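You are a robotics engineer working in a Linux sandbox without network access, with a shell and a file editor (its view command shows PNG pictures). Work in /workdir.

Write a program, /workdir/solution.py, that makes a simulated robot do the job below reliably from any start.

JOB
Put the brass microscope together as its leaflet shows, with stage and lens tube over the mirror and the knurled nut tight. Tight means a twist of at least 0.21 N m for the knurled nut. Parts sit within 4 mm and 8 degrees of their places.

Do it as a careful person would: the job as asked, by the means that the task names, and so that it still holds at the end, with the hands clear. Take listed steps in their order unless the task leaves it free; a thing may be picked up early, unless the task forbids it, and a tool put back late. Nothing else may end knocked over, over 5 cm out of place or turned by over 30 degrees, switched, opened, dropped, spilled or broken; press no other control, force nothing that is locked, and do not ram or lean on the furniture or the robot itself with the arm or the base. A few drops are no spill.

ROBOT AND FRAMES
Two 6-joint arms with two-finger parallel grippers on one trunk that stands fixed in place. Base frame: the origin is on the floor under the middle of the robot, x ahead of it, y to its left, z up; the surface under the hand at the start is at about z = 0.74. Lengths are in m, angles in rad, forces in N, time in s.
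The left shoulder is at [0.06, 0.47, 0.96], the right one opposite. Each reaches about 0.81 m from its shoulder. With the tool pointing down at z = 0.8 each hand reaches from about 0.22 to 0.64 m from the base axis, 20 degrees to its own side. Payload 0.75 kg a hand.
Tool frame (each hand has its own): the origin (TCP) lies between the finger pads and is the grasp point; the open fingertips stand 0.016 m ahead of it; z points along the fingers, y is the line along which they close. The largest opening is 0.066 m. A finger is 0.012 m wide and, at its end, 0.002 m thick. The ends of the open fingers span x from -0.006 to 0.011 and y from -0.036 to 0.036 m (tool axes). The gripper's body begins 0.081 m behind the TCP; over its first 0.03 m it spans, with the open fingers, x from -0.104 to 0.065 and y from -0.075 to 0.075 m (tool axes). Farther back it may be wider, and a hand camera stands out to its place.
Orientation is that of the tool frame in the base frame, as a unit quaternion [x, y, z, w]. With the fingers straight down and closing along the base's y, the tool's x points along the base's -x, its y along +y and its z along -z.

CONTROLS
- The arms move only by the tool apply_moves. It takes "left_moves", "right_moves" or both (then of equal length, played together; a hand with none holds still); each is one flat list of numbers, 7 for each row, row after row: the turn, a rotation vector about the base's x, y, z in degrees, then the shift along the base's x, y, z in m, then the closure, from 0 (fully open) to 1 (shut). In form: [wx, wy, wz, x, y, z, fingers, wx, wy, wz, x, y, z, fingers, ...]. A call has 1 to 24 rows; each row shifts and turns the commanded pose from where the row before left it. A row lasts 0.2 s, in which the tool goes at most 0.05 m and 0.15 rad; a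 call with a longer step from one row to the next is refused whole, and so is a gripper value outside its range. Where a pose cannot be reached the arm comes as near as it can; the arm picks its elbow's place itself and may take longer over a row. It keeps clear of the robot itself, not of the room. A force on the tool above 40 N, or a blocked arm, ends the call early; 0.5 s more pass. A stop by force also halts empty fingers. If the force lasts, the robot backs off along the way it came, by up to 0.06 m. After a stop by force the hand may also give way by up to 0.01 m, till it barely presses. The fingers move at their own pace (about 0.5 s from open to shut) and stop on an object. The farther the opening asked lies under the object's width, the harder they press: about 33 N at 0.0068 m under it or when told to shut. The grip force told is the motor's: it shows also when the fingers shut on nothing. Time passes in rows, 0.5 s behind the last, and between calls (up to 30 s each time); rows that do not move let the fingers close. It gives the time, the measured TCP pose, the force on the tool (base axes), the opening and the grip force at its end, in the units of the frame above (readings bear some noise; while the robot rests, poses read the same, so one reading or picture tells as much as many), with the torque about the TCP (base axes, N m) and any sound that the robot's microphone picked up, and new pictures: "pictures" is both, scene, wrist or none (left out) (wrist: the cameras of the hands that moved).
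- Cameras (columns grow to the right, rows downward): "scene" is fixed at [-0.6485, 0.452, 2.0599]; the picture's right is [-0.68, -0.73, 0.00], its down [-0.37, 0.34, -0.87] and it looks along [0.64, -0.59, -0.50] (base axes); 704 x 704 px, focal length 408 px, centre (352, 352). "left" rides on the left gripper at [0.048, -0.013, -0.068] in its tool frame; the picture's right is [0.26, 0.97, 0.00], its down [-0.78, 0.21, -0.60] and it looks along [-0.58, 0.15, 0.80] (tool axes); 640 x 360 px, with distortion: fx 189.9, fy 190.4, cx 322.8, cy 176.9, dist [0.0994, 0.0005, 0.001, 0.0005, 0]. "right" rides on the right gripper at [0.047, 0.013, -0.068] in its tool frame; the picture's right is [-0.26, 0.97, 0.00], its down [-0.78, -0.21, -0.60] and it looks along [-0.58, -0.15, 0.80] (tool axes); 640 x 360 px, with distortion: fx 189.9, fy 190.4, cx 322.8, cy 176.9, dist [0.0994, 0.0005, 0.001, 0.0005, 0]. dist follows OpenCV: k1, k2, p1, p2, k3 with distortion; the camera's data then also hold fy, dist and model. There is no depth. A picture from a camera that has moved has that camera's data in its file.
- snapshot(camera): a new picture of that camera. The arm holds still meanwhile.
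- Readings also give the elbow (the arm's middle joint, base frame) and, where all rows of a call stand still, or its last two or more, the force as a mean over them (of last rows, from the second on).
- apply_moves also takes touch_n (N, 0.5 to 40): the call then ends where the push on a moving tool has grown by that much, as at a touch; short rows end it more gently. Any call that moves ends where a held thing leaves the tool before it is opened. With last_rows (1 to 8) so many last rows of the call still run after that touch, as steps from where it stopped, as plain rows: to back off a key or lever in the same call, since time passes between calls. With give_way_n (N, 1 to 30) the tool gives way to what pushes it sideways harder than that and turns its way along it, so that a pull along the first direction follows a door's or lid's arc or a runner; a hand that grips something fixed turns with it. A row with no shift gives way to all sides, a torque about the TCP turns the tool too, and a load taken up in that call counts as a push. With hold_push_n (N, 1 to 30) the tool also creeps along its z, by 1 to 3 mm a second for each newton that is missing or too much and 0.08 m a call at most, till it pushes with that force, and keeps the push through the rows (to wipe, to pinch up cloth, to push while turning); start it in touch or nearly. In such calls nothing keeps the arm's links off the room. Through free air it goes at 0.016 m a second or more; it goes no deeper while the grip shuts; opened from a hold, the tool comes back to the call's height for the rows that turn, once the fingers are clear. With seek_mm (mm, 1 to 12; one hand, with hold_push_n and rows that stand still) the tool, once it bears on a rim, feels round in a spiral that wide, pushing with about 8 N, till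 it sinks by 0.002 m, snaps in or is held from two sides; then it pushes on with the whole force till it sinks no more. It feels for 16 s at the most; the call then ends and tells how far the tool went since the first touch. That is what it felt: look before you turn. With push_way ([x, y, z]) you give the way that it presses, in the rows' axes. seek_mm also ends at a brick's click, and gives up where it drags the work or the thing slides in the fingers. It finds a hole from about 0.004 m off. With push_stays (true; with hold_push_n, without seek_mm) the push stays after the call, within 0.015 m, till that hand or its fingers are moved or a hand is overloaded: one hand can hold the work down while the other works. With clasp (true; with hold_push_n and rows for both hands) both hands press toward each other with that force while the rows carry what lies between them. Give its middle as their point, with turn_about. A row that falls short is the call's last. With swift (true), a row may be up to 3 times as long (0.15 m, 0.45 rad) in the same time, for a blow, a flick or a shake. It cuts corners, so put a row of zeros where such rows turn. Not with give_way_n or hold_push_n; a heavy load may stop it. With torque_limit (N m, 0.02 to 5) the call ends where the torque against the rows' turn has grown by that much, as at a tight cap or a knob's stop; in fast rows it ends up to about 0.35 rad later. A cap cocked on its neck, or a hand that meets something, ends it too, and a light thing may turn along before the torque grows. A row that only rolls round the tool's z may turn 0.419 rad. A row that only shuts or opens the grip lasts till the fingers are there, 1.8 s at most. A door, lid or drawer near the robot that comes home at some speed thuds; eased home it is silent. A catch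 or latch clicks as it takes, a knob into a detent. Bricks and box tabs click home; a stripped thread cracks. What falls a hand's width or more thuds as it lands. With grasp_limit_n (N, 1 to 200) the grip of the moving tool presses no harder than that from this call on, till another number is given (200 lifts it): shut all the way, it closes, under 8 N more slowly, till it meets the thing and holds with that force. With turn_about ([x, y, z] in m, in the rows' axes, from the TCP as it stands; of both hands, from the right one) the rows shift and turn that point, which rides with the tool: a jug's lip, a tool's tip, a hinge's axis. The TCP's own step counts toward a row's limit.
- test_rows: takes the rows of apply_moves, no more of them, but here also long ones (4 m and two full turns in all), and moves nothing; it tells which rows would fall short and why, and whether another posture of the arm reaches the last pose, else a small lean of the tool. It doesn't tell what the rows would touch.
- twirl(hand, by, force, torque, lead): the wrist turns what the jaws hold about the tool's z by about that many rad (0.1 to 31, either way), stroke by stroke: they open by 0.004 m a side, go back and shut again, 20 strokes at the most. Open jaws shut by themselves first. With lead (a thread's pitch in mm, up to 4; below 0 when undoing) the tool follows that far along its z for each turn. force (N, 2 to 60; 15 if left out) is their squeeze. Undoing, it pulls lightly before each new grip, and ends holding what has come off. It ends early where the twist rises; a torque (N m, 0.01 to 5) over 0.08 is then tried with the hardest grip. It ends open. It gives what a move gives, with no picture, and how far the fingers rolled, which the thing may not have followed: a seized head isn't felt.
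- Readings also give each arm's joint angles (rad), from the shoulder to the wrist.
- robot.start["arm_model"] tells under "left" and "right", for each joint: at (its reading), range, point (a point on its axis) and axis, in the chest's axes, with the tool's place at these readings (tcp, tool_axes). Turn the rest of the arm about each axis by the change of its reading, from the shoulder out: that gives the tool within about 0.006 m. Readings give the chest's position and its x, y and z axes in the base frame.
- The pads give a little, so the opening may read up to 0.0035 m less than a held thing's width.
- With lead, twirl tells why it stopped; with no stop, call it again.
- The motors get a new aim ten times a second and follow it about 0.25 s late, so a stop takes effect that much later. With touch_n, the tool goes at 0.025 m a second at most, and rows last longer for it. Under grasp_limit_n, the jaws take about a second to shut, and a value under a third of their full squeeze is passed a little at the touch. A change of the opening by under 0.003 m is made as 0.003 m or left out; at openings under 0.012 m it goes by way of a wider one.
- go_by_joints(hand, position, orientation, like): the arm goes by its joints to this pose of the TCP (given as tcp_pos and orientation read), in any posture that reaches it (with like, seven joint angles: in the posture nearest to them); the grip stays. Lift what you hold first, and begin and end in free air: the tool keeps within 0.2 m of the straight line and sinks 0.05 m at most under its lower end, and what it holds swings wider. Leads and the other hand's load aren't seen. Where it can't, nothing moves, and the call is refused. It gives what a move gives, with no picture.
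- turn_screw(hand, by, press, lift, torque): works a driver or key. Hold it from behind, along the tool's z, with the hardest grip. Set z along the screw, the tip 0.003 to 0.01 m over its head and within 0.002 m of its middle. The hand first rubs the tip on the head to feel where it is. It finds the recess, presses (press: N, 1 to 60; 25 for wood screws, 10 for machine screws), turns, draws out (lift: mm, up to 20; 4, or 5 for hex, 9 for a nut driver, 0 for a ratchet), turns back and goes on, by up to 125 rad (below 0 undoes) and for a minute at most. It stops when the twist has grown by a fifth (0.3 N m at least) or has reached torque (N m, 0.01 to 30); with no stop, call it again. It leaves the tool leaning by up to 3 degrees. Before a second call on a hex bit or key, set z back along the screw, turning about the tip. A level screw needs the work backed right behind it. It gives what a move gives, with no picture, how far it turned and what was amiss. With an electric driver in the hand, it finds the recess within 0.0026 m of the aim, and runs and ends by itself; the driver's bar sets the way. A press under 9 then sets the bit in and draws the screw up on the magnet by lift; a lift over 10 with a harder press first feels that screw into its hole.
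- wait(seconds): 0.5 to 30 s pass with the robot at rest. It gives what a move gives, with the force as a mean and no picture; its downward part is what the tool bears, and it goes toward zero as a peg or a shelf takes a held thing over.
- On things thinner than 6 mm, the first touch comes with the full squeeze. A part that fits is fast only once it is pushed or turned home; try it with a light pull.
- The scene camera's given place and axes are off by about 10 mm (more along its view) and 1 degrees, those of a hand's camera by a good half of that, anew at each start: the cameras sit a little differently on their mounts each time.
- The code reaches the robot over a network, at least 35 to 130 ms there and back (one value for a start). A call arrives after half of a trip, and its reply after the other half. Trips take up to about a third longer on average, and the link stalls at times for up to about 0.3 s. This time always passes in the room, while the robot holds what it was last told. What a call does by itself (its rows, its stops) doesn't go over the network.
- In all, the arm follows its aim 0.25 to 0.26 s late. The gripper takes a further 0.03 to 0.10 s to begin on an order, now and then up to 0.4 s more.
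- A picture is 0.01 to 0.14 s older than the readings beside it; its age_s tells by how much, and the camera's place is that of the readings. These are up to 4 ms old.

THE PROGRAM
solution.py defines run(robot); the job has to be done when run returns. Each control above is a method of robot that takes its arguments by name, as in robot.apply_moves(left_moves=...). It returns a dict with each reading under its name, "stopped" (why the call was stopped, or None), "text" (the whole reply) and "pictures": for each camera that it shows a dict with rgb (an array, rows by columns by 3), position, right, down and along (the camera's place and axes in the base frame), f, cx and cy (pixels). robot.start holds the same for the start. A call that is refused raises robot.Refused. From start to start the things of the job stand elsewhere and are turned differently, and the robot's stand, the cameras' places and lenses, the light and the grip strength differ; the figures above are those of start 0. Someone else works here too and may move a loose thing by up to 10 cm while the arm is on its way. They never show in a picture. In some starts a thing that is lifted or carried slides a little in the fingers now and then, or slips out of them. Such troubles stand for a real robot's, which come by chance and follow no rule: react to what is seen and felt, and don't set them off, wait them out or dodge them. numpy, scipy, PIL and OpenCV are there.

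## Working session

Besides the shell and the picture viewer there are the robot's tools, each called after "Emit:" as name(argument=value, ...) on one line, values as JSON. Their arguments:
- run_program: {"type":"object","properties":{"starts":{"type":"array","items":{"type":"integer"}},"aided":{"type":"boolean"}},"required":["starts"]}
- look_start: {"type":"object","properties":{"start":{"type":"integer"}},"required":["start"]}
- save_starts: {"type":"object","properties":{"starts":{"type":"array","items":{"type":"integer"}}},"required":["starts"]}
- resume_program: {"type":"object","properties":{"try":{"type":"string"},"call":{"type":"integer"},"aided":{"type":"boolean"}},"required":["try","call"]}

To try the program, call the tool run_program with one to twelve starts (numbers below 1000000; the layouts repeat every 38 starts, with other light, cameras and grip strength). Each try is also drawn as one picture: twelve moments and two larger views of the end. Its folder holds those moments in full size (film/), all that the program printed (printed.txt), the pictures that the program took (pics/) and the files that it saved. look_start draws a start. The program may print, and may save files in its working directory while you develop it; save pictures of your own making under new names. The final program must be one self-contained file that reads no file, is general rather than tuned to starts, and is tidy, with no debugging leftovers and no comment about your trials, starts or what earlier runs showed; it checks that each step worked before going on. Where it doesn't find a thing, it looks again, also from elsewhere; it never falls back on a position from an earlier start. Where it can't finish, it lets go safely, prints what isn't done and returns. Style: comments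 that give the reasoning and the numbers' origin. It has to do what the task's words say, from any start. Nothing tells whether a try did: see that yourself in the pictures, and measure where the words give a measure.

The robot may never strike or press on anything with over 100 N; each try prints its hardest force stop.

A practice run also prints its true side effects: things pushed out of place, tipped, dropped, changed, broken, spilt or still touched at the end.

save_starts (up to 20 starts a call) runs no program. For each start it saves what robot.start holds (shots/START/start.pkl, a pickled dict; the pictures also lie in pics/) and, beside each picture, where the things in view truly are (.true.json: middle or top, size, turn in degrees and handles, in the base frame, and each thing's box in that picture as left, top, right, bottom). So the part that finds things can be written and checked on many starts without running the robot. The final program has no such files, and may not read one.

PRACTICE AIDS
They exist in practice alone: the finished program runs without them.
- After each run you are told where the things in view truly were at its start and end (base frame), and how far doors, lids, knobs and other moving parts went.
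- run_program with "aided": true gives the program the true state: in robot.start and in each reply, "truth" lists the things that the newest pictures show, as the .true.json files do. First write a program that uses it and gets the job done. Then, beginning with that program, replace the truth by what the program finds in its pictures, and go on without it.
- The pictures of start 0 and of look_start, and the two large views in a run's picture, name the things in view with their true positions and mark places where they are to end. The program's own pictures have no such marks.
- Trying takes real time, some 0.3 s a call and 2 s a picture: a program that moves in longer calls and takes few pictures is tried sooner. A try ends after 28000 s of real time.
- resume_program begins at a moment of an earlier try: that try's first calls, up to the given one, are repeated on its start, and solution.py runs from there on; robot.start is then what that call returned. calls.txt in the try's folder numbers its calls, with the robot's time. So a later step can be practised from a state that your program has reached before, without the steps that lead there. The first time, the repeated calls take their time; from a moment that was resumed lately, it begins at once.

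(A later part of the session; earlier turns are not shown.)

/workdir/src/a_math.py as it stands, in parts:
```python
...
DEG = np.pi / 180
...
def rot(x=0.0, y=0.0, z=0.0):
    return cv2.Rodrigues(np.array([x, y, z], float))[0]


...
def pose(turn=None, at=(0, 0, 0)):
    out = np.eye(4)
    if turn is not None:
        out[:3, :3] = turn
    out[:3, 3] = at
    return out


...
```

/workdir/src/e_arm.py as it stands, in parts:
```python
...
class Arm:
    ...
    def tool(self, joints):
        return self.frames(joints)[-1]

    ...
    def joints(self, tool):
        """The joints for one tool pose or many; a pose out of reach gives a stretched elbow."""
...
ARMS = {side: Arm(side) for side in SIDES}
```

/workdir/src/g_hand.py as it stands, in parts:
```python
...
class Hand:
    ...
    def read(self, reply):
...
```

```bash
cd /workdir; cut -c1-260 runs/009_start2/printed.txt | head -150
```

```text
  look 7 foot:0.73/518/3 block:0.87/146/2 mirror:0.63/58/1 column:0.86/111/1 arm:0.84/360/2 nut:0.90/18/0 eyepiece:0.95/44/0
  look 9 foot:0.82/493/2 block:0.98/127/1 mirror:0.64/71/1 column:0.83/86/0 nut:0.82/29/0 tube:0.65/88/1 eyepiece:0.87/37/0
  look 11 foot:0.71/513/0 block:0.85/215/1 stage:0.56/282/1 column:0.97/48/1 nut:0.93/33/0 eyepiece:0.94/58/0
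  look 13 foot:0.79/522/0 block:0.91/164/0 mirror:0.64/84/3 nut:0.82/95/1 tube:0.84/125/0 eyepiece:0.96/51/0
  look 15 foot:0.75/592/0 block:0.97/208/0 mirror:0.65/166/1 stage:0.77/630/3 column:0.88/100/0 arm:0.86/211/0 eyepiece:0.96/61/0
  look 17 foot:0.76/461/1 block:0.89/136/0 mirror:0.73/69/1 column:0.94/105/0 arm:0.93/336/0 tube:0.91/82/1 eyepiece:0.93/43/0
left offset [-1.59 -0.42  0.2   4.52  0.07 -2.37] mount [-0.1   0.37  0.31  4.11 -3.23 -5.03]
  sd [0.17 0.24 0.28 0.14 0.2  0.57] [0.14 0.3  0.39 0.89 0.93 1.11]
  look 20 foot:0.72/617/3 block:0.61/240/1 stage:0.39/51/0 column:0.70/65/1 arm:0.40/131/0 eyepiece:0.85/92/0
  look 22 foot:0.72/571/1 block:0.79/85/1 column:0.96/101/1 arm:0.79/209/1 tube:0.89/187/1 eyepiece:0.92/55/0
  look 24 foot:0.77/561/1 stage:0.36/159/0 column:0.68/56/0 arm:0.45/70/0 nut:0.96/28/1
  look 26 foot:0.81/604/0 block:0.85/316/1 mirror:0.64/246/2 stage:0.79/362/0 column:0.88/76/0 arm:0.70/85/0
  look 28 foot:0.79/557/2 stage:0.65/208/0 column:0.70/56/0 arm:0.42/120/0 nut:0.93/101/0 eyepiece:0.81/89/0
  look 30 foot:0.68/491/0 block:0.73/317/1 stage:0.32/124/1 column:0.46/54/0 arm:0.29/102/0 eyepiece:0.85/80/0
right offset [ 0.91  0.37  0.14 -2.6  -0.73 -1.67] mount [-0.32 -0.02  0.07 -3.86  1.57 11.31]
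  sd [0.12 0.28 0.35 0.13 0.22 0.55] [0.14 0.31 0.39 0.83 1.12 1.34]
   belief foot [455.92  84.24 740.2 ] vs truth [-0.04 -0.01  0.56  0.18  0.76  0.2 ] tilt 0 [0.74, 0.888] [0.413, 0.085, 0.814] -90.0
   belief block [ 485.62 -120.47  739.83] vs truth [ 0.06 -0.02  0.1  -2.03  2.21 -0.17] tilt 0 [0.74, 0.774] [0.483, -0.119, 0.757] -72.0
   belief mirror [ 431.85 -138.75  760.42] vs truth [-1.1  -1.2   0.01 -0.05  3.32 -0.58] tilt 0 [0.761, 0.806] [0.43, -0.136, 0.784] -57.0
   belief stage [325.43 270.06 740.12] vs truth [ 0.03 -0.01  0.64 -1.78 -0.28  0.12] tilt 0 [0.74, 0.758] [0.355, 0.299, 0.749] 134.0
   belief column [398.05 196.84 740.02] vs truth [-0.04  0.01  0.   -0.66  0.96  0.02] tilt 0 [0.74, 0.774] [0.398, 0.198, 0.757] -122.0
   belief arm [492.87 241.35 740.  ] vs truth [-0.    0.02 -0.02  0.57  0.91  0.  ] tilt 0 [0.74, 0.764] [0.476, 0.268, 0.752] -146.0
   belief nut [259.98  83.74 739.84] vs truth [ 0.   -0.    0.    1.79  1.37 -0.16] tilt 0 [0.74, 0.755] [0.26, 0.086, 0.747] -38.0
   belief tube [ 325.58 -165.54  740.09] vs truth [ 0.01  0.   -0.    3.87 -2.05  0.09] tilt 0 [0.74, 0.851] [0.323, -0.162, 0.795] 64.0
   belief eyepiece [499.8   -6.95 739.9 ] vs truth [-0.01 -0.01 -0.   -0.74  1.9  -0.1 ] tilt 0 [0.74, 0.773] [0.498, -0.006, 0.756] -49.0
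plan mirror left None
plan mirror right None
plan stage left (0.0, np.float64(90.0), np.float64(0.0), np.float64(0.26696153405552003))
  look 34 foot:0.66/274/4 block:0.12/43/0 stage:0.81/540/0 column:0.95/101/0 arm:0.97/23/0 eyepiece:0.85/43/1
   belief stage [326.02 269.97 740.18] vs truth [ 0.02 -0.02  0.54 -1.41 -0.75  0.18] tilt 0 [0.74, 0.758] [0.355, 0.299, 0.749] 134.0
  look 39 foot:0.71/196/1 stage:0.80/652/1 column:0.93/128/1 arm:0.92/13/0 eyepiece:0.79/20/1
   belief stage [326.15 269.93 740.21] vs truth [ 0.01 -0.03  0.49 -1.35 -0.87  0.21] tilt 0 [0.74, 0.758] [0.355, 0.299, 0.749] 134.0
  at grasp [ 0.11  0.44 -0.42  0.33  1.3  -1.15] [-2.   2.4  0.9]
  gap 0.0255 33.2
  in hand [-0.33 -0.08 -0.43 -1.58 -0.03 -1.16]
  look 45 stage:0.77/641/1
  in hand [-1.26 -0.18 -0.96 -0.26 -0.42 -0.53]
  look 47 foot:0.76/41/1 stage:0.79/643/2 column:0.92/105/0
  in hand [-0.42 -0.54 -0.4  -0.   -0.86 -1.14]
   belief stage [330.31 269.97 780.09] vs truth [-0.24 -0.81  0.43 -1.2  -0.95  0.09] tilt 0 [0.78, 0.799] [0.359, 0.299, 0.789] 134.0
   STOP 48 apply_moves stopped in row 6 (left hand): the held thing left the tool; the commanded pose is now the measured one []
  look 49 foot:0.87/122/1 stage:0.10/549/1 column:0.89/40/1 arm:0.83/13/0 nut:0.90/110/1 tube:0.90/83/1
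  off [  -2.09   -0.29 -125.59  108.06 -173.23  128.39]
  off [-3.67  0.29  1.2  -1.39  1.04 79.24]
  settled False 58 [-0.34  0.17  0.64 -4.24 -5.27 92.61]
  look 58 foot:0.74/587/2 stage:0.04/553/3 nut:0.93/27/0
  off [-0.2  -0.05  0.67 -4.66 -5.86 92.16] sd [1.1  1.06 0.58 0.69 0.77 0.87]
  settled False 64 [ 0.32 -0.32 -0.22  6.38  5.55 87.18]
  look 64 foot:0.76/506/1 stage:0.05/556/3
  off [ 0.38 -0.37 -0.19  6.78  5.65 87.06] sd [1.1  1.06 0.59 0.66 0.73 0.85]
   belief stage [464.1   89.67 900.18] vs truth [  -0.23    0.14  128.17  -72.19 -179.53  160.18] tilt 0 [0.74, 0.758] [0.388, 0.287, 0.749] 143.0
   belief foot [456.73  83.69 740.34] vs truth [-0.08  0.    0.46 -0.63  1.31  0.34] tilt 0 [0.74, 0.888] [0.413, 0.085, 0.814] -90.0
  down 84.8 [-0.05 -0.35 -0.21  7.35  3.98 79.23] [ 3.1 -2.6  1.1]
  down 78.8 [ 0.44  0.55 -0.14 -0.32  2.32 79.19] [-3.3  2.7 -0.9]
  down 72.8 [ 0.8   0.5   0.06  0.06  2.39 77.68] [ 2.6 -2.   8.8]
  down 66.8 [ 1.16  1.04 -0.06 -0.19  2.4  77.66] [-5.9  4.6 11.1]
  look 74 foot:0.72/492/1 stage:0.05/552/2
   belief stage [456.68  81.06 880.46] vs truth [  -0.5     1.86  127.42  -83.54 -178.79  140.46] tilt 0 [0.74, 0.758] [0.388, 0.287, 0.749] 143.0
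   STOP 75 apply_moves stopped in row 2 (left hand): it sank and bears again, or is held from two sides; the commanded pose is now the measured one []
  SEEK {'stopped': 'stopped in row 2 (left hand): it sank and bears again, or is held from two sides; the commanded pose is now the measured one', 'time': 150.5, 'the left tool went since the first touch': [0.0147, 0.002, -0.036], 'stopped in row 2 (left hand)
  down 35.6 [  2.43   2.52   1.65 -12.92  -6.35  44.53] [13.2 -8.1 -2.7]
  look 77 foot:0.28/471/3 stage:0.07/538/5 nut:0.96/82/0
   belief stage [469.62  90.07 847.3 ] vs truth [  -1.53    3.93  129.01  -68.56 -183.7   107.3 ] tilt 0 [0.74, 0.758] [0.388, 0.287, 0.749] 143.0
   STOP 78 apply_moves stopped in row 2 (left hand): it sank and bears again, or is held from two sides; the commanded pose is now the measured one []
  SEEK {'stopped': 'stopped in row 2 (left hand): it sank and bears again, or is held from two sides; the commanded pose is now the measured one', 'time': 159.1, 'the left tool went since the first touch': [0.0031, -0.0025, -0.0071], 'stopped in row 2 (left ha
  down 30.6 [  2.35   2.51   1.32 -13.65  -7.25  42.79] [0.8 7.  0.1]
  look 80 foot:0.27/483/7 stage:0.07/487/8 nut:0.96/82/0
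   belief stage [470.06  90.78 845.98] vs truth [  -1.49    3.79  128.73  -67.72 -183.62  105.98] tilt 0 [0.74, 0.758] [0.388, 0.287, 0.749] 143.0
   STOP 81 apply_moves stopped in row 2 (left hand): it sank and bears again, or is held from two sides; the commanded pose is now the measured one []
  SEEK {'stopped': 'stopped in row 2 (left hand): it sank and bears again, or is held from two sides; the commanded pose is now the measured one', 'time': 173.3, 'the left tool went since the first touch': [0.0058, -0.0007, -0.0124], 'stopped in row 2 (left ha
  down 22.6 [  2.51   2.82   2.2  -17.15 -10.45  33.75] [ 5.   4.  -0.4]
  look 83 foot:0.24/535/6 stage:0.05/499/4 nut:0.96/109/0
   belief stage [473.63  94.04 836.88] vs truth [  -1.8     4.29  129.59  -62.97 -184.51   96.88] tilt 0 [0.74, 0.758] [0.388, 0.287, 0.749] 143.0
   STOP 84 apply_moves stopped in row 2 (left hand): it sank and bears again, or is held from two sides; the commanded pose is now the measured one []
  SEEK {'stopped': 'stopped in row 2 (left hand): it sank and bears again, or is held from two sides; the commanded pose is now the measured one', 'time': 182.7, 'the left tool went since the first touch': [0.0032, -0.0017, -0.0062], 'stopped in row 2 (left ha
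  down 21.1 [  2.33   2.6    2.02 -16.65 -10.11  33.94] [3.  5.4 0.9]
  look 86 foot:0.22/546/5 stage:0.04/481/2 nut:0.95/110/0
   belief stage [473.33  93.52 836.88] vs truth [  -1.81    3.92  129.41  -63.57 -184.58   96.88] tilt 0 [0.74, 0.758] [0.388, 0.287, 0.749] 143.0
   STOP 87 apply_moves stopped in row 2 (left hand): it sank and bears again, or is held from two sides; the commanded pose is now the measured one []
  SEEK {'stopped': 'stopped in row 2 (left hand): it sank and bears again, or is held from two sides; the commanded pose is now the measured one', 'time': 196.4, 'the left tool went since the first touch': [0.0033, -0.0012, -0.0072], 'stopped in row 2 (left ha
  down 20.4 [  2.25   2.69   2.08 -16.5  -10.14  33.15] [ 2.1  5.6 -0.4]
  look 89 foot:0.21/541/5 stage:0.04/500/2 nut:0.96/105/1
   belief stage [473.17  93.59 836.1 ] vs truth [  -1.83    3.95  129.5   -63.61 -184.42   96.1 ] tilt 0 [0.74, 0.758] [0.388, 0.287, 0.749] 143.0
   STOP 90 apply_moves stopped in row 2 (left hand): it sank and bears again, or is held from two sides; the commanded pose is now the measured one []
  SEEK {'stopped': 'stopped in row 2 (left hand): it sank and bears again, or is held from two sides; the commanded pose is now the measured one', 'time': 209.9, 'the left tool went since the first touch': [0.0032, -0.0008, -0.0076], 'stopped in row 2 (left ha
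  down 19.1 [  2.73   2.33   2.51 -16.36  -9.05  31.55] [3.  6.9 0.3]
  look 92 foot:0.20/524/6 stage:0.05/506/1 nut:0.96/109/2
   belief stage [473.23  93.   834.53] vs truth [  -1.2     4.22  129.84  -64.04 -184.82   94.53] tilt 0 [0.74, 0.758] [0.388, 0.287, 0.749] 143.0
   STOP 93 apply_moves stopped in row 2 (left hand): it sank and bears again, or is held from two sides; the commanded pose is now the measured one []
  SEEK {'stopped': 'stopped in row 2 (left hand): it sank and bears again, or is held from two sides; the commanded pose is now the measured one', 'time': 222.3, 'the left tool went since the first touch': [0.0017, -0.0014, -0.0062], 'stopped in row 2 (left ha
  down 17.2 [  2.44   2.58   1.95 -17.12  -9.61  27.41] [3.7 3.9 0.1]
  look 95 foot:0.21/500/8 stage:0.05/492/1 nut:0.96/111/2
   belief stage [473.64  93.   830.79] vs truth [  -1.5     4.05  129.39  -63.79 -185.15   90.79] tilt 0 [0.74, 0.758] [0.388, 0.287, 0.749] 143.0
   STOP 96 apply_moves stopped in row 2 (left hand): it sank and bears again, or is held from two sides; the commanded pose is now the measured one []
  SEEK {'stopped': 'stopped in row 2 (left hand): it sank and bears again, or is held from two sides; the commanded pose is now the measured one', 'time': 238.9, 'the left tool went since the first touch': [0.0044, -0.0004, -0.0119], 'stopped in row 2 (left ha
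  down 9.1 [  2.56   2.72   2.23 -21.05 -11.45  17.37] [15.5 -5.5  0.4]
  look 98 foot:0.18/476/6 stage:0.08/518/1 nut:0.92/126/0
   belief stage [477.74  95.49 820.37] vs truth [  -1.94    4.25  129.84  -59.34 -186.92   80.37] tilt 0 [0.74, 0.758] [0.388, 0.287, 0.749] 143.0
   STOP 99 apply_moves stopped in row 2 (left hand): it sank and bears again, or is held from two sides; the commanded pose is now the measured one []
  SEEK {'stopped': 'stopped in row 2 (left hand): it sank and bears again, or is held from two sides; the commanded pose is now the measured one', 'time': 253.8, 'the left tool went since the first touch': [-0.0019, -0.0031, -0.028], 'stopped in row 2 (left ha
  look 100 foot:0.16/504/5 stage:0.09/475/7 nut:0.96/114/1
  off [  3.31  -4.87   1.21 -16.1   -8.53 -10.31]
   belief stage [472.97  92.13 792.74] vs truth [   7.21    0.91  128.54  -64.89 -185.14   52.74] tilt 0 [0.74, 0.758] [0.388, 0.287, 0.749] 143.0
  look 103 foot:0.17/426/6 stage:0.17/343/1 column:0.95/33/0 arm:0.70/154/0 nut:0.95/62/0
  rests [  3.36  -4.     3.11 -33.55 -24.18  -8.05]
   belief stage [490.25 107.96 795.03] vs truth [   6.31    1.46  130.46  -41.85 -189.41   55.03] tilt 0 [0.74, 0.758] [0.388, 0.287, 0.749] 143.0
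   belief foot [456.9   83.6  740.34] vs truth [ -0.09   0.02 -17.56  -3.76  36.67   0.34] tilt 0 [0.74, 0.888] [0.401, 0.104, 0.814] -72.0
plan column left (np.float64(315.0), np.float64(0.0), np.float64(0.0), np.float64(0.20822400396746155))
  look 107 foot:0.18/158/11 stage:0.04/245/3 column:0.01/143/0 arm:0.93/192/2
   belief column [399.42 196.24 739.99] vs truth [ -0.06   0.02  -1.   -67.77 -55.    -0.01] tilt 0 [0.74, 0.774] [0.313, 0.184, 0.757] -121.0
  look 109 foot:0.15/134/16 stage:0.04/243/3 column:0.01/143/0 arm:0.93/188/1
  look 111 foot:0.06/322/1 block:0.27/14/0 stage:0.06/384/3 column:0.81/151/1 nut:0.86/190/1 eyepiece:0.83/37/1
   belief column [313.74 182.   739.89] vs truth [ 0.01  0.01  0.   -1.67  1.34 -0.11] tilt 0 [0.74, 0.774] [0.313, 0.184, 0.757] -121.0
  look 118 foot:0.06/351/5 stage:0.02/137/0 column:0.85/193/2 nut:0.67/104/0 eyepiece:0.79/80/0
   belief column [313.82 181.92 739.99] vs truth [ 0.02  0.05  0.   -1.77  1.36 -0.01] tilt 0 [0.74, 0.774] [0.313, 0.184, 0.757] -121.0
  at grasp [ 0.36 -0.37 -0.64 -3.31  1.22 -1.07] [-3.2  3.5  1.7]
  gap 0.0242 32.9
  in hand [-0.27 -0.33 -0.32  4.07  1.93 -1.02]
  look 124 column:0.90/209/2
  in hand [-0.74  0.04 -0.33  3.65 -0.07 -0.4 ]
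  look 126 foot:0.04/190/0 stage:0.04/288/4 column:0.80/212/0 nut:0.87/235/1
  in hand [-0.69  0.1  -0.34  3.66 -0.08 -0.4 ]
   belief column [316.82 182.04 779.22] vs truth [-0.61  0.55  0.67 -1.74  1.22  0.22] tilt 1 [0.779, 0.813] [0.316, 0.184, 0.796] -122.0
  look 128 foot:0.07/331/1 block:0.83/91/1 stage:0.13/445/0 column:0.84/213/0 arm:0.68/133/1 tube:0.83/81/2 eyepiece:0.91/44/0
  off [ -1.91   0.22   1.52 -10.07  -0.72  90.1 ]
  off [-0.02 -1.49  0.17  7.59  0.43 56.01]
  settled False 135 [ 0.08  0.01 -0.63 -0.09  5.16 80.3 ]
  look 135 foot:0.07/292/5 block:0.96/37/0 stage:0.13/454/0 column:0.81/213/0 arm:0.68/155/1 tube:0.88/132/0
  off [ 0.2  -0.03 -0.67 -0.37  5.3  80.53] sd [0.26 0.28 0.19 0.53 0.58 0.4 ]
  settled False 141 [-0.6  -0.39  0.31 -0.1  -7.04 66.81]
  look 141 foot:0.04/253/1 block:1.00/22/0 stage:0.11/496/0 column:0.83/214/0 arm:0.68/162/1 tube:0.74/64/1
  off [-0.54 -0.46  0.27  0.65 -6.87 65.92] sd [0.23 0.25 0.19 0.5  0.58 0.41]
   belief column [449.79  77.16 898.04] vs truth [-0.11 -0.29  0.41 -2.56 -0.01  1.04] tilt 1 [0.897, 0.931] [0.448, 0.079, 0.914] -136.0
   belief foot [456.9   83.77 740.33] vs truth [ -0.1    0.02 -17.64  -3.81  36.52   0.33] tilt 0 [0.74, 0.888] [0.401, 0.104, 0.814] -72.0
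  down 67.0 [ 0.24  0.41  0.42 -0.62 -4.98 68.01] [ 6.2 -6.2  0. ]
  down 61.0 [-0.04  0.12  0.48  0.83 -4.86 57.85] [ 1.2 -1.   0.8]
  down 55.0 [ 0.23  1.1   0.4  -3.04 -2.81 57.85] [-0.8  1.  -0.3]
  down 49.0 [-0.21  0.17  0.29  1.21 -4.55 47.19] [ 1.3 -0.1  0.6]
  down 43.0 [ 0.06  0.8   0.34 -0.83 -1.62 43.92] [-3.7  2.8 -1.8]
  down 37.0 [-0.06  1.09  0.05 -1.49 -1.59 43.06] [ 0.9 -0.3  1.4]
  look 153 foot:0.04/219/2 stage:0.14/555/5 column:0.84/213/0 arm:0.76/173/1 tube:0.77/19/1
   belief column [458.54  83.75 863.58] vs truth [-0.12  0.96  0.36 -1.97 -0.21  0.58] tilt 0 [0.863, 0.897] [0.457, 0.085, 0.88] -135.0
  SEEK {'stopped': None, 'time': 349.1} [ -0.44   0.37   0.35   1.04  -2.68 -38.16]
  look 155 foot:0.08/299/2 stage:0.10/636/1 column:0.92/118/0 arm:0.73/84/1
  off [ -0.36   0.42   0.22   1.09  -2.41 -38.54]
   belief column [457.89  86.09 782.29] vs truth [-0.44  0.36  0.58 -1.98 -0.69  1.29] tilt 0 [0.781, 0.816] [0.456, 0.087, 0.799] -135.0
  look 158 foot:0.10/290/2 block:0.85/111/1 stage:0.10/439/0 column:0.67/61/9 arm:0.65/129/2 tube:0.77/71/3 eyepiece:0.91/32/0
  rests [  0.66   2.79 -44.72   0.22  -3.84 -41.52]
   belief column [456.82  87.44 779.31] vs truth [-0.54  2.7   0.62 -0.27  0.53 21.31] tilt 0 [0.758, 0.792] [0.457, 0.088, 0.775] -135.0
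   belief foot [457.06  83.67 740.33] vs truth [ -0.1    0.03 -17.65  -3.94  36.66   0.33] tilt 0 [0.74, 0.888] [0.401, 0.104, 0.814] -72.0
```

View /workdir/runs/009_start2/film.png

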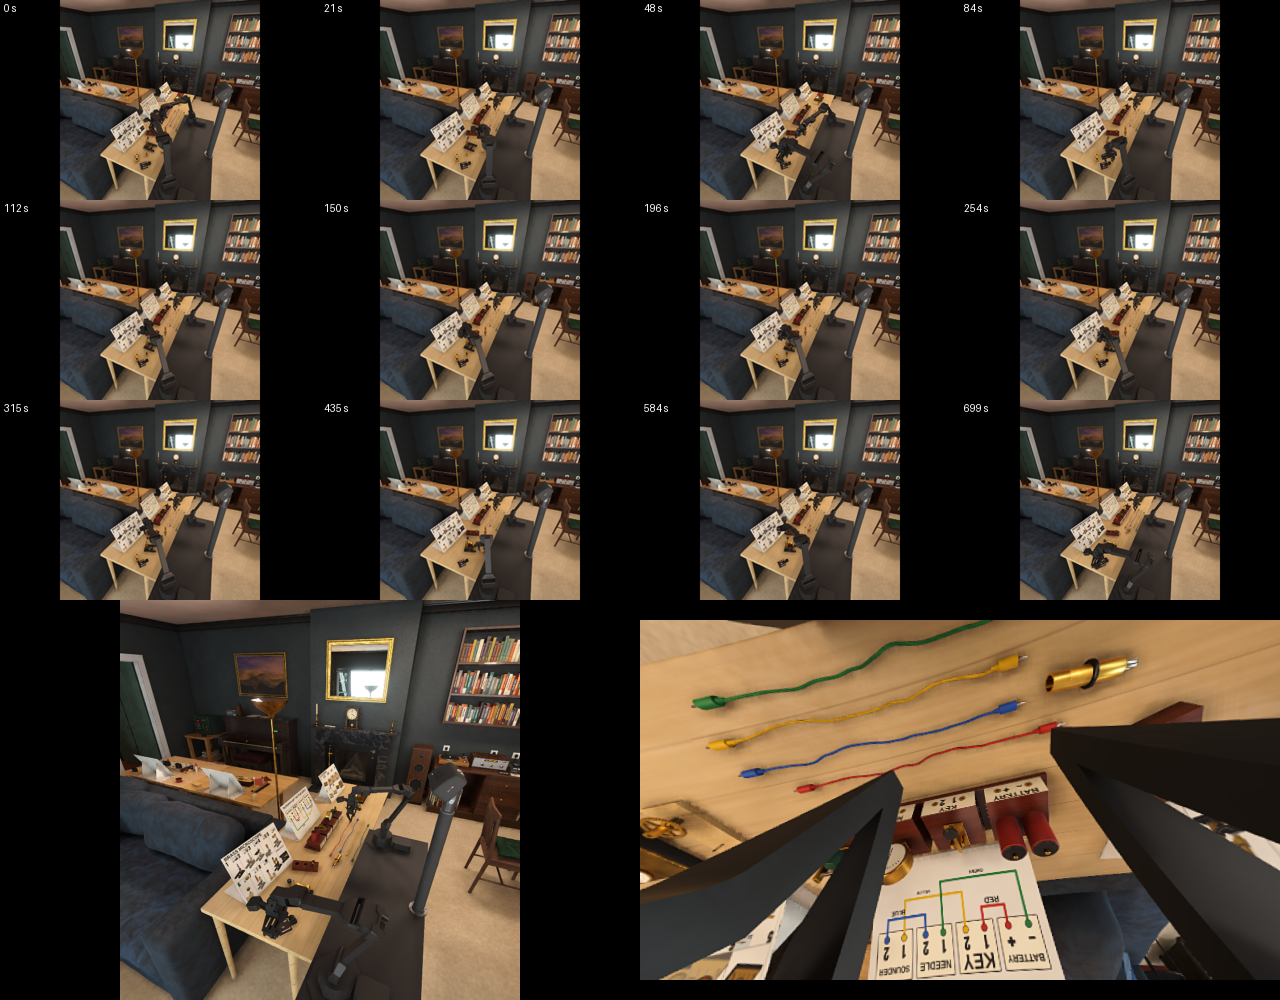

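```bash
cd /workdir; cut -c1-200 runs/009_start2/printed.txt | sed -n '150,400p' | grep -E "plan|STOP|gap|TWIRL|in hand|belief (arm|tube|nut|eye)" | cut -c1-220 | head -70; cat > dev/env2.py <<'E'
import glob,pickle,json,sys,time,copy
for _f in sorted(glob.glob('/workdir/src/[a-z]_*.py'))+['/workdir/dev/rec.py']: exec(compile(open(_f).read(),_f,'exec'))
def load(run): return pickle.load(open(glob.glob(f'/workdir/runs/{run}*/log.pkl')[0],'rb'))
def shot(s): return pickle.load(open(f'/workdir/shots/{s}/start.pkl','rb'))
def tile(ims,cols,out):
    h=max(i.shape[0] for i in ims); w=max(i.shape[1] for i in ims); rows=(len(ims)+cols-1)//cols
    M=np.zeros((rows*h,cols*w,3),np.uint8)
    for k,i in enumerate(ims): M[k//cols*h:k//cols*h+i.shape[0],k%cols*w:k%cols*w+i.shape[1]]=i
    cv2.imwrite(out,M)
def measured(r,h):
    t=ARMS[h].tool(np.delete(r[h+'_joint angles'],2)); t[:3,3]=r[h+'_tcp_pos']; return t
def commands(L,h):
    """yields (i, entry, list of commanded joint rows, measured joints)"""
    C=measured(L[0][2],h)
    for i,e in enumerate(L):
        if h+'_tcp_pos' not in e[2]: continue
        rows=[]
        for row in np.reshape(e[1].get(h+'_moves',[]),(-1,7)):
            C=pose(rot(*row[:3]*DEG)@C[:3,:3],C[:3,3]+row[3:6]); rows.append(ARMS[h].joints(C))
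        M=measured(e[2],h)
        yield i,e,rows,ARMS[h].joints(M)
        if e[2].get('stopped'): C=M
E
cat > /tmp/t.py <<'E'
exec(open('/workdir/dev/env2.py').read())
L=load('009'); p=None
for i,e,rows,q in commands(L,'left'):
    if rows and (48<i<68 or 126<i<150 or 33<i<44):
        print(i,len(rows),'dcmd',(rows[-1]-pc)/DEG,'dq',(q-p)/DEG,'lag',(rows[-1]-q)/DEG,e[2]['left_ft_force'])
    if rows: pc=rows[-1]
    p=q
E
python3 /tmp/t.py
```

```text
plan arm left (0.0, np.float64(0.0), np.float64(0.0), np.float64(0.4183068381166031))
   belief arm [494.71 240.54 740.14] vs truth [-0.07 -0.04 -0.29 -1.13 -0.16  0.14] tilt 0 [0.74, 0.764] [0.476, 0.268, 0.752] -146.0
   belief arm [494.69 240.57 740.14] vs truth [-0.08 -0.05 -0.25 -1.1  -0.16  0.14] tilt 0 [0.74, 0.764] [0.476, 0.268, 0.752] -146.0
  gap 0.0135 33.1
  in hand [-0.05  0.48  0.13 -1.77  0.05 -0.41]
  in hand [ 0.04  0.46  0.31 -1.82 -0.15  0.05]
  in hand [-0.28  0.71  0.18 -1.87 -0.14  0.14]
   belief arm [494.09 238.56 778.98] vs truth [ 0.32 -0.   -0.08 -1.32 -0.48  0.98] tilt 1 [0.778, 0.803] [0.475, 0.266, 0.79] -146.0
   belief arm [460.22  86.78 892.4 ] vs truth [-0.18  0.35  0.56 -1.12  2.22  1.4 ] tilt 0 [0.891, 0.916] [0.427, 0.089, 0.904] -90.0
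   belief arm [453.52  81.12 851.17] vs truth [-0.3  -0.09  0.82 -1.45  1.29  5.17] tilt 1 [0.846, 0.871] [0.42, 0.083, 0.859] -91.0
   belief arm [451.52  78.03 851.93] vs truth [  -0.2     0.02 -108.57   33.15   45.42   99.93] tilt 90 [0.752, 0.82] [0.408, 0.065, 0.786] 18.0
plan nut left (np.float64(75.0), np.float64(239.99999999999997), np.float64(0.0), np.float64(0.22504571973532728))
   belief nut [261.45  83.99 739.83] vs truth [ 0.02  0.04  0.    0.69  2.38 -0.17] tilt 0 [0.74, 0.755] [0.26, 0.086, 0.747] -38.0
   belief nut [261.49  83.96 739.86] vs truth [ 0.01  0.03  0.    0.69  2.43 -0.14] tilt 0 [0.74, 0.755] [0.26, 0.086, 0.747] -38.0
  gap 0.0291 32.8
  in hand [-0.98  0.27 -0.89 -0.61 -5.91 -1.44]
  in hand [-0.64 -0.76 -0.89 -2.1  -4.03 -1.03]
  in hand [-0.45 -0.38 -0.9  -2.19 -3.98 -1.11]
   belief nut [262.21  84.58 776.84] vs truth [ 0.02 -0.6  -1.2   1.2   2.43  0.84] tilt 1 [0.776, 0.792] [0.261, 0.087, 0.784] -37.0
   belief nut [462.76  91.06 892.09] vs truth [-0.16  0.75 -5.14 -0.18  0.74  2.09] tilt 1 [0.89, 0.905] [0.462, 0.091, 0.897] -9.0
   belief nut [456.04  81.1  879.82] vs truth [ 0.18 -0.05 -4.88 -0.28  1.01  1.82] tilt 1 [0.878, 0.893] [0.455, 0.081, 0.885] -10.0
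   STOP 251 twirl the grip shut on nothing []
  TWIRL {'stopped': 'the grip shut on nothing', 'time': 525.7, 'fingers rolled': 2.618, 'strokes': 2}
   STOP 253 twirl the jaws are shut, and hold nothing []
  TWIRL {'stopped': 'the jaws are shut, and hold nothing', 'time': 528.5, 'fingers rolled': 0.0, 'strokes': 0}
   STOP 255 twirl the jaws are shut, and hold nothing []
  TWIRL {'stopped': 'the jaws are shut, and hold nothing', 'time': 531.4, 'fingers rolled': 0.0, 'strokes': 0}
   belief nut [473.37  70.35 879.01] vs truth [  -0.07    1.64 -154.96    7.3    19.94    1.01] tilt 1 [0.878, 0.893] [0.455, 0.081, 0.885] -10.0
plan tube left (np.float64(165.0), np.float64(135.0), np.float64(35.0), np.float64(0.15765424413731238))
   STOP 261 apply_moves None ['row 15 (row 15: the arm is stretched; short by 0.01 m and 0.07 rad)']
   belief tube [ 325.69 -164.73  739.71] vs truth [-0.08 -0.13 -0.    3.62 -1.28 -0.29] tilt 0 [0.74, 0.851] [0.323, -0.162, 0.795] 64.0
   belief tube [ 325.87 -164.91  739.69] vs truth [-0.07 -0.14 -0.    3.86 -1.36 -0.31] tilt 0 [0.74, 0.851] [0.323, -0.162, 0.795] 64.0
  gap 0.0 24.8
  in hand [-0.5  -0.52 -1.08 -6.29 -9.48  6.52]
  in hand [-0.5  -0.52 -1.08 -6.29 -9.48  6.52]
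  in hand [-0.57 -0.54 -1.09 -6.26 -9.34  6.37]
   belief tube [ 330.13 -173.44  781.28] vs truth [ 0.09 -0.49  0.52 11.43 -7.15 41.28] tilt 0 [0.74, 0.851] [0.323, -0.162, 0.795] 64.0
   STOP 279 apply_moves None ['row 3 (row 3: joint 2 at its end (1 is at the shoulder); short by 0.025 m and 0.035 rad)']
   STOP 282 apply_moves None ["row 14 (row 14: the arm would meet the robot's body; short by 0.01 m and 0.017 rad)"]
   belief tube [418.28 100.15 881.65] vs truth [  3.21  -3.08  15.68 -29.28 277.39 141.65] tilt 0 [0.74, 0.851] [0.323, -0.162, 0.795] 64.0
   belief tube [421.57  73.92 893.94] vs truth [ -0.49  -4.94  12.37 -14.83 255.25 153.94] tilt 0 [0.74, 0.851] [0.323, -0.162, 0.795] 64.0
   belief tube [428.21  74.87 817.77] vs truth [ -0.39  -5.77  13.25  -9.28 259.02  77.77] tilt 0 [0.74, 0.851] [0.323, -0.162, 0.795] 64.0
   STOP 305 apply_moves None ['row 8 (row 8: joint 6 at its end (1 is at the shoulder); short by 0.04 m and 0.14 rad)']
   belief tube [428.27  74.85 817.68] vs truth [ -0.42  -5.68  13.35  -9.22 259.03  77.68] tilt 0 [0.74, 0.851] [0.323, -0.162, 0.795] 64.0
plan eyepiece left (np.float64(45.0), np.float64(270.0), np.float64(29.999999999999996), np.float64(0.19739939664592088))
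   STOP 308 apply_moves None ['row 1 (row 1: joint 6 at its end (1 is at the shoulder); short by 0.005 m and 0.035 rad)']
   belief eyepiece [500.35  -7.25 739.9 ] vs truth [-0.   -0.03 -0.   -0.95  2.49 -0.1 ] tilt 0 [0.74, 0.773] [0.498, -0.006, 0.756] -49.0
   STOP 311 apply_moves None ['row 24 (row 24: joint 2 at its end (1 is at the shoulder); short by 0.011 m and 0.052 rad)']
   STOP 312 apply_moves None ['row 1 (row 1: joint 2 at its end (1 is at the shoulder); short by 0.017 m and 0.052 rad)']
   belief eyepiece [500.37  -7.26 739.9 ] vs truth [ -0.01  -0.03 -19.    44.51  13.43  -0.1 ] tilt 0 [0.74, 0.773] [0.511, 0.038, 0.757] -30.0
  gap 0.0 25.4
  in hand [ 0.62 -0.4   0.56 -5.51  1.3   0.5 ]
  in hand [ 0.62 -0.4   0.56 -5.51  1.3   0.5 ]
  in hand [ 0.75 -0.44  0.57 -5.33  1.6   0.03]
   belief eyepiece [506.11  -3.08 780.39] vs truth [  0.72   0.43 -23.55  44.49  13.36  40.39] tilt 0 [0.74, 0.773] [0.512, 0.043, 0.757] -24.0
   belief eyepiece [400.72  90.19 936.46] vs truth [  -0.42    0.3   -19.84    2.15 -120.86  196.46] tilt 0 [0.74, 0.773] [0.512, 0.043, 0.757] -24.0
   belief eyepiece [394.85  78.31 910.45] vs truth [   0.28   -0.21  -22.7    15.4  -121.39  170.45] tilt 0 [0.74, 0.773] [0.512, 0.043, 0.757] -24.0
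   belief eyepiece [395.91  78.46 910.24] vs truth [   0.18   -0.12  -22.89   14.82 -120.47  170.24] tilt 0 [0.74, 0.773] [0.512, 0.043, 0.757] -24.0
34 1 dcmd [0. 0. 0. 0. 0. 0.] dq [-0.   -0.    0.04 -0.   -0.03  0.  ] lag [ 0.93  1.3  -0.2  -2.08 -0.6   2.13] [0.7, -0.4, 2.4]
35 5 dcmd [ 0.56  6.25 -0.96 -0.59 -6.4   0.71] dq [ 0.53  6.29 -0.28 -0.4  -6.01  0.07] lag [ 0.96  1.26 -0.88 -2.27 -0.99  2.77] [-2.7, 3.0, 2.0]
36 3 dcmd [ 0.04 -1.23  1.49 -0.19 -0.36  0.64] dq [ 0.17 -0.27  0.96 -0.29 -0.57  0.63] lag [ 0.83  0.3  -0.35 -2.17 -0.77  2.78] [1.6, -0.4, -1.8]
37 3 dcmd [-1.03  1.44 -1.67  0.7   0.81 -0.29] dq [-0.39  0.44 -0.88  0.79  0.44  0.25] lag [ 0.19  1.31 -1.14 -2.26 -0.4   2.23] [-3.3, 2.6, 1.8]
38 3 dcmd [ 1.16 -1.4   1.41 -1.29 -0.83 -0.3 ] dq [ 0.46 -0.39  0.76 -1.09 -0.66 -0.56] lag [ 0.89  0.3  -0.49 -2.46 -0.57  2.49] [2.1, -1.8, -4.2]
39 1 dcmd [0. 0. 0. 0. 0. 0.] dq [ 0.01  0.   -0.04  0.    0.15 -0.11] lag [ 0.87  0.3  -0.45 -2.46 -0.73  2.6 ] [2.3, -1.4, -3.8]
40 5 dcmd [-1.14  3.31 -1.42  0.94 -1.68  0.91] dq [-0.56  2.34 -0.87  0.8  -1.59  0.81] lag [ 0.3   1.27 -1.   -2.33 -0.81  2.7 ] [-3.0, 1.9, 2.0]
41 3 dcmd [ 1.21 -1.43  1.69 -1.07 -0.24 -1.  ] dq [ 0.58 -0.4   1.16 -0.81 -0.87 -0.56] lag [ 0.94  0.23 -0.47 -2.59 -0.18  2.26] [3.2, -2.1, -3.4]
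42 3 dcmd [-1.16  1.37 -1.67  0.94  1.23  0.76] dq [-0.51  0.15 -0.9   0.42  1.44  0.27] lag [ 0.29  1.46 -1.24 -2.06 -0.4   2.75] [-2.0, 2.4, 0.9]
43 2 dcmd [0. 0. 0. 0. 0. 0.] dq [-0.04 -0.01  0.02 -0.02 -0.13 -0.02] lag [ 0.33  1.47 -1.26 -2.05 -0.27  2.78] [-2.2, 1.9, 0.6]
49 1 dcmd [  -7.38  -39.96   58.61    1.24  -17.47 -134.61] dq [0. 0. 0. 0. 0. 0.] lag [0. 0. 0. 0. 0. 0.] [0.1, 0.0, 0.0]
50 24 dcmd [  4.49  16.04 -18.63  -1.44   2.65  56.84] dq [  4.68  16.13 -18.35  -2.35   3.08  56.7 ] lag [-0.19 -0.09 -0.27  0.91 -0.44  0.14] [-4.4, 4.0, -1.5]
51 24 dcmd [  2.46  17.2  -25.1    0.42   7.58  55.93] dq [  2.26  18.42 -26.97   0.34   9.53  55.74] lag [-0.   -1.31  1.6   0.99 -2.39  0.33] [-5.5, 5.4, -0.5]
52 11 dcmd [  0.82   8.46 -13.97   0.04   5.31  21.75] dq [  0.77   9.71 -16.13   0.29   6.64  21.68] lag [ 0.05 -2.56  3.76  0.74 -3.72  0.4 ] [-6.8, 7.5, -0.6]
53 3 dcmd [-2.   -4.98  5.85  2.77 -4.03 -2.94] dq [-1.44 -3.83  6.11  2.41 -4.57 -2.04] lag [-0.51 -3.71  3.49  1.09 -3.18 -0.5 ] [8.3, -8.4, 0.9]
54 3 dcmd [ 1.24  1.25 -2.46  0.36  1.74 -0.3 ] dq [ 0.71 -0.07 -1.64  0.57  1.49 -0.48] lag [ 0.02 -2.38  2.67  0.88 -2.93 -0.31] [-3.9, 4.1, -0.8]
55 3 dcmd [-1.26  0.12  1.38 -0.81 -0.95  0.78] dq [-0.99 -0.05  0.49 -0.52 -0.73  0.1 ] lag [-0.25 -2.2   3.56  0.58 -3.15  0.37] [0.9, -0.5, 1.4]
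56 3 dcmd [ 1.52  0.18 -1.31  0.9   0.98  0.08] dq [ 1.28  0.04 -0.05  0.4   0.3   0.07] lag [-0.01 -2.06  2.31  1.09 -2.47  0.37] [-4.7, 5.3, -1.3]
57 3 dcmd [-1.55  0.14 -0.16 -0.7   0.07 -0.29] dq [-1.2   0.08 -0.4  -0.46  0.5   0.12] lag [-0.36 -2.    2.55  0.85 -2.89 -0.04] [-5.6, 5.7, -1.0]
58 1 dcmd [0. 0. 0. 0. 0. 0.] dq [0. 0. 0. 0. 0. 0.] lag [-0.36 -2.    2.55  0.85 -2.89 -0.04] [-6.0, 5.3, -1.0]
59 3 dcmd [ 1.62 -0.58  1.33  0.71 -1.02  0.46] dq [ 1.34 -0.01  0.88  0.57 -1.27  0.14] lag [-0.08 -2.57  3.    0.98 -2.65  0.28] [4.0, -5.0, 0.9]
60 3 dcmd [-1.52  0.6  -1.75 -1.06  1.44 -0.69] dq [-1.44  0.09 -1.43 -0.8   1.62 -0.34] lag [-0.16 -2.06  2.69  0.72 -2.82 -0.07] [-6.0, 7.2, -1.0]
61 3 dcmd [ 1.72 -1.26  1.88  0.94 -1.37  0.84] dq [ 1.75  0.06  1.69  0.69 -1.52  0.59] lag [-0.2  -3.38  2.88  0.98 -2.68  0.18] [7.9, -7.8, 0.1]
62 3 dcmd [-1.84 -0.12 -2.01 -0.94  1.34 -0.95] dq [-1.66 -0.05 -2.21 -0.8   1.85 -0.63] lag [-0.38 -3.45  3.08  0.83 -3.19 -0.14] [-1.4, 2.0, -2.3]
63 3 dcmd [ 1.62 -0.07  2.4   1.06 -1.71  0.88] dq [ 1.42 -0.15  2.15  0.92 -1.88  0.74] lag [-0.18 -3.37  3.34  0.98 -3.02  0.01] [5.1, -4.7, -0.3]
64 1 dcmd [0. 0. 0. 0. 0. 0.] dq [ 0.02 -0.04  0.06 -0.   -0.02  0.02] lag [-0.19 -3.33  3.28  0.98 -3.01 -0.01] [4.5, -3.0, -0.3]
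65 3 dcmd [-1.59  1.3  -2.01 -1.13  1.42 -1.07] dq [-1.5  -0.03 -1.37 -0.92  1.23 -0.92] lag [-0.29 -2.01  2.64  0.77 -2.81 -0.16] [-6.2, 7.6, -1.3]
66 3 dcmd [ 1.69  0.16  1.5   1.   -0.99  1.03] dq [ 1.64  0.32  0.68  0.92 -0.83  0.94] lag [-0.23 -2.16  3.46  0.85 -2.97 -0.07] [0.9, -0.8, 1.8]
67 3 dcmd [-1.75 -1.35 -1.38 -1.12  1.04 -1.11] dq [-1.7  -0.   -1.03 -0.98  1.1  -0.96] lag [-0.27 -3.51  3.12  0.71 -3.03 -0.22] [-1.7, 0.9, -2.2]
127 14 dcmd [ -3.92  23.77 -69.23   0.45  46.52 -17.69] dq [ -3.22  27.88 -78.42  -1.08  50.99 -15.42] lag [ 0.26 -4.82 10.52 -1.11 -7.74  1.14] [-0.8, -0.6, 1.0]
128 1 dcmd [0. 0. 0. 0. 0. 0.] dq [-0.01 -0.05  0.13  0.   -0.08  0.  ] lag [ 0.27 -4.77 10.39 -1.11 -7.66  1.14] [-1.0, -0.6, 0.8]
129 5 dcmd [-0.68 -4.27 11.37  1.92 -6.88 -2.07] dq [-0.63 -4.53 15.12  1.89 -8.86 -1.85] lag [ 0.21 -4.5   6.63 -1.08 -5.68  0.92] [8.0, -8.9, -0.5]
130 3 dcmd [-0.05  1.53 -5.    0.03  2.69 -0.2 ] dq [-0.04  0.65 -5.51  0.11  3.25 -0.15] lag [ 0.19 -3.63  7.14 -1.17 -6.24  0.87] [-9.0, 7.6, -2.6]
131 3 dcmd [ 0.43 -1.53  2.7  -0.68 -1.76 -0.04] dq [-0.01 -0.05  2.36 -0.63 -2.02 -0.02] lag [ 0.63 -5.11  7.49 -1.22 -5.98  0.84] [9.2, -9.0, -0.5]
132 3 dcmd [-0.   -0.28 -1.86  1.15  1.47  0.28] dq [ 0.03 -0.1  -1.47  1.09  1.63  0.04] lag [ 0.61 -5.29  7.11 -1.16 -6.14  1.08] [0.3, -1.0, -4.2]
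133 3 dcmd [-0.45 -0.18  1.81 -1.14 -1.36 -0.3 ] dq [-0.09 -0.64  1.77 -0.86 -1.64  0.03] lag [ 0.25 -4.82  7.14 -1.45 -5.85  0.76] [9.5, -8.2, -0.1]
134 3 dcmd [ 0.95  1.67 -2.16  0.92  1.49 -0.08] dq [ 0.57  0.52 -2.55  0.4   2.32 -0.18] lag [ 0.64 -3.67  7.53 -0.93 -6.68  0.86] [-7.8, 8.2, -1.5]
135 1 dcmd [0. 0. 0. 0. 0. 0.] dq [-0.01  0.17 -0.33  0.06  0.27 -0.03] lag [ 0.65 -3.84  7.86 -0.99 -6.95  0.89] [-6.6, 7.4, -1.9]
136 3 dcmd [-1.39 -1.23  2.59 -0.74 -1.98  0.73] dq [-0.96 -0.58  3.78 -0.69 -3.14  0.44] lag [ 0.22 -4.49  6.67 -1.04 -5.79  1.19] [8.7, -9.3, -0.9]
137 3 dcmd [ 1.38  1.58 -3.06  1.09  2.09 -0.87] dq [ 0.95  0.05 -2.56  1.2   2.16 -0.25] lag [ 0.65 -2.97  6.16 -1.16 -5.86  0.57] [-8.2, 8.1, -1.4]
138 3 dcmd [-1.37  0.33  1.69 -1.31 -1.27  0.29] dq [-0.99  0.16  1.57 -1.09 -1.5  -0.19] lag [ 0.27 -2.79  6.28 -1.39 -5.63  1.05] [-5.8, 5.2, -1.5]
139 3 dcmd [ 1.42  0.17 -2.08  0.97  1.43  0.3 ] dq [ 1.13  0.74 -2.58  0.57  1.79  0.32] lag [ 0.56 -3.36  6.78 -0.98 -5.98  1.03] [-5.4, 6.0, -2.0]
140 3 dcmd [-1.51 -1.77  2.7  -0.8  -1.55 -0.74] dq [-1.08  0.09  1.55 -0.8  -1.19 -0.3 ] lag [ 0.14 -5.22  7.93 -0.98 -6.35  0.58] [7.9, -9.1, -0.1]
141 1 dcmd [0. 0. 0. 0. 0. 0.] dq [-0.01 -0.22  0.6  -0.   -0.32  0.  ] lag [ 0.15 -5.01  7.33 -0.98 -6.02  0.58] [8.8, -8.7, -0.7]
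142 3 dcmd [ 1.37 -0.71 -0.94  1.14  0.76  0.81] dq [ 0.93 -0.74 -0.58  1.32  0.7   0.19] lag [ 0.59 -4.97  6.98 -1.15 -5.96  1.19] [5.5, -6.0, -1.4]
143 3 dcmd [-1.34  1.45  1.25 -1.37 -0.82 -0.29] dq [-1.02 -0.05  1.78 -1.2  -1.21  0.01] lag [ 0.27 -3.47  6.44 -1.32 -5.57  0.89] [3.4, -4.7, -0.2]
144 3 dcmd [ 1.47  0.3  -2.74  1.03  1.6   0.  ] dq [ 1.25  0.36 -3.27  0.8   1.82 -0.09] lag [ 0.49 -3.53  6.98 -1.09 -5.79  0.98] [2.7, -3.7, 1.2]
145 3 dcmd [-1.57 -1.26  2.73 -0.97 -1.42  0.3 ] dq [-1.56 -0.24  3.09 -0.52 -1.7   0.06] lag [ 0.48 -4.55  6.62 -1.54 -5.51  1.22] [8.6, -8.9, -1.5]
146 3 dcmd [ 1.79  1.39 -2.57  0.75  1.48  0.03] dq [ 1.89  0.31 -2.49  0.11  2.01  0.1 ] lag [ 0.37 -3.47  6.55 -0.91 -6.04  1.15] [-7.0, 7.6, -1.8]
147 7 dcmd [-1.91 -1.27  3.17  0.04 -2.83 -0.68] dq [-1.61 -0.35  2.41  0.29 -2.68 -0.27] lag [ 0.08 -4.38  7.31 -1.16 -6.19  0.74] [6.2, -6.2, 0.0]
148 6 dcmd [ 0.9   1.29  0.98 -0.6  -1.07  0.59] dq [ 0.12  0.06  1.83 -0.29 -1.61  0.18] lag [ 0.85 -3.15  6.46 -1.47 -5.65  1.15] [1.2, -1.0, 0.8]
149 4 dcmd [-0.    0.12 -0.18  0.6  -1.04 -0.31] dq [ 0.1   0.02 -0.04  0.29 -0.95 -0.01] lag [ 0.75 -3.05  6.32 -1.15 -5.74  0.86] [-0.8, 1.0, -0.3]
```

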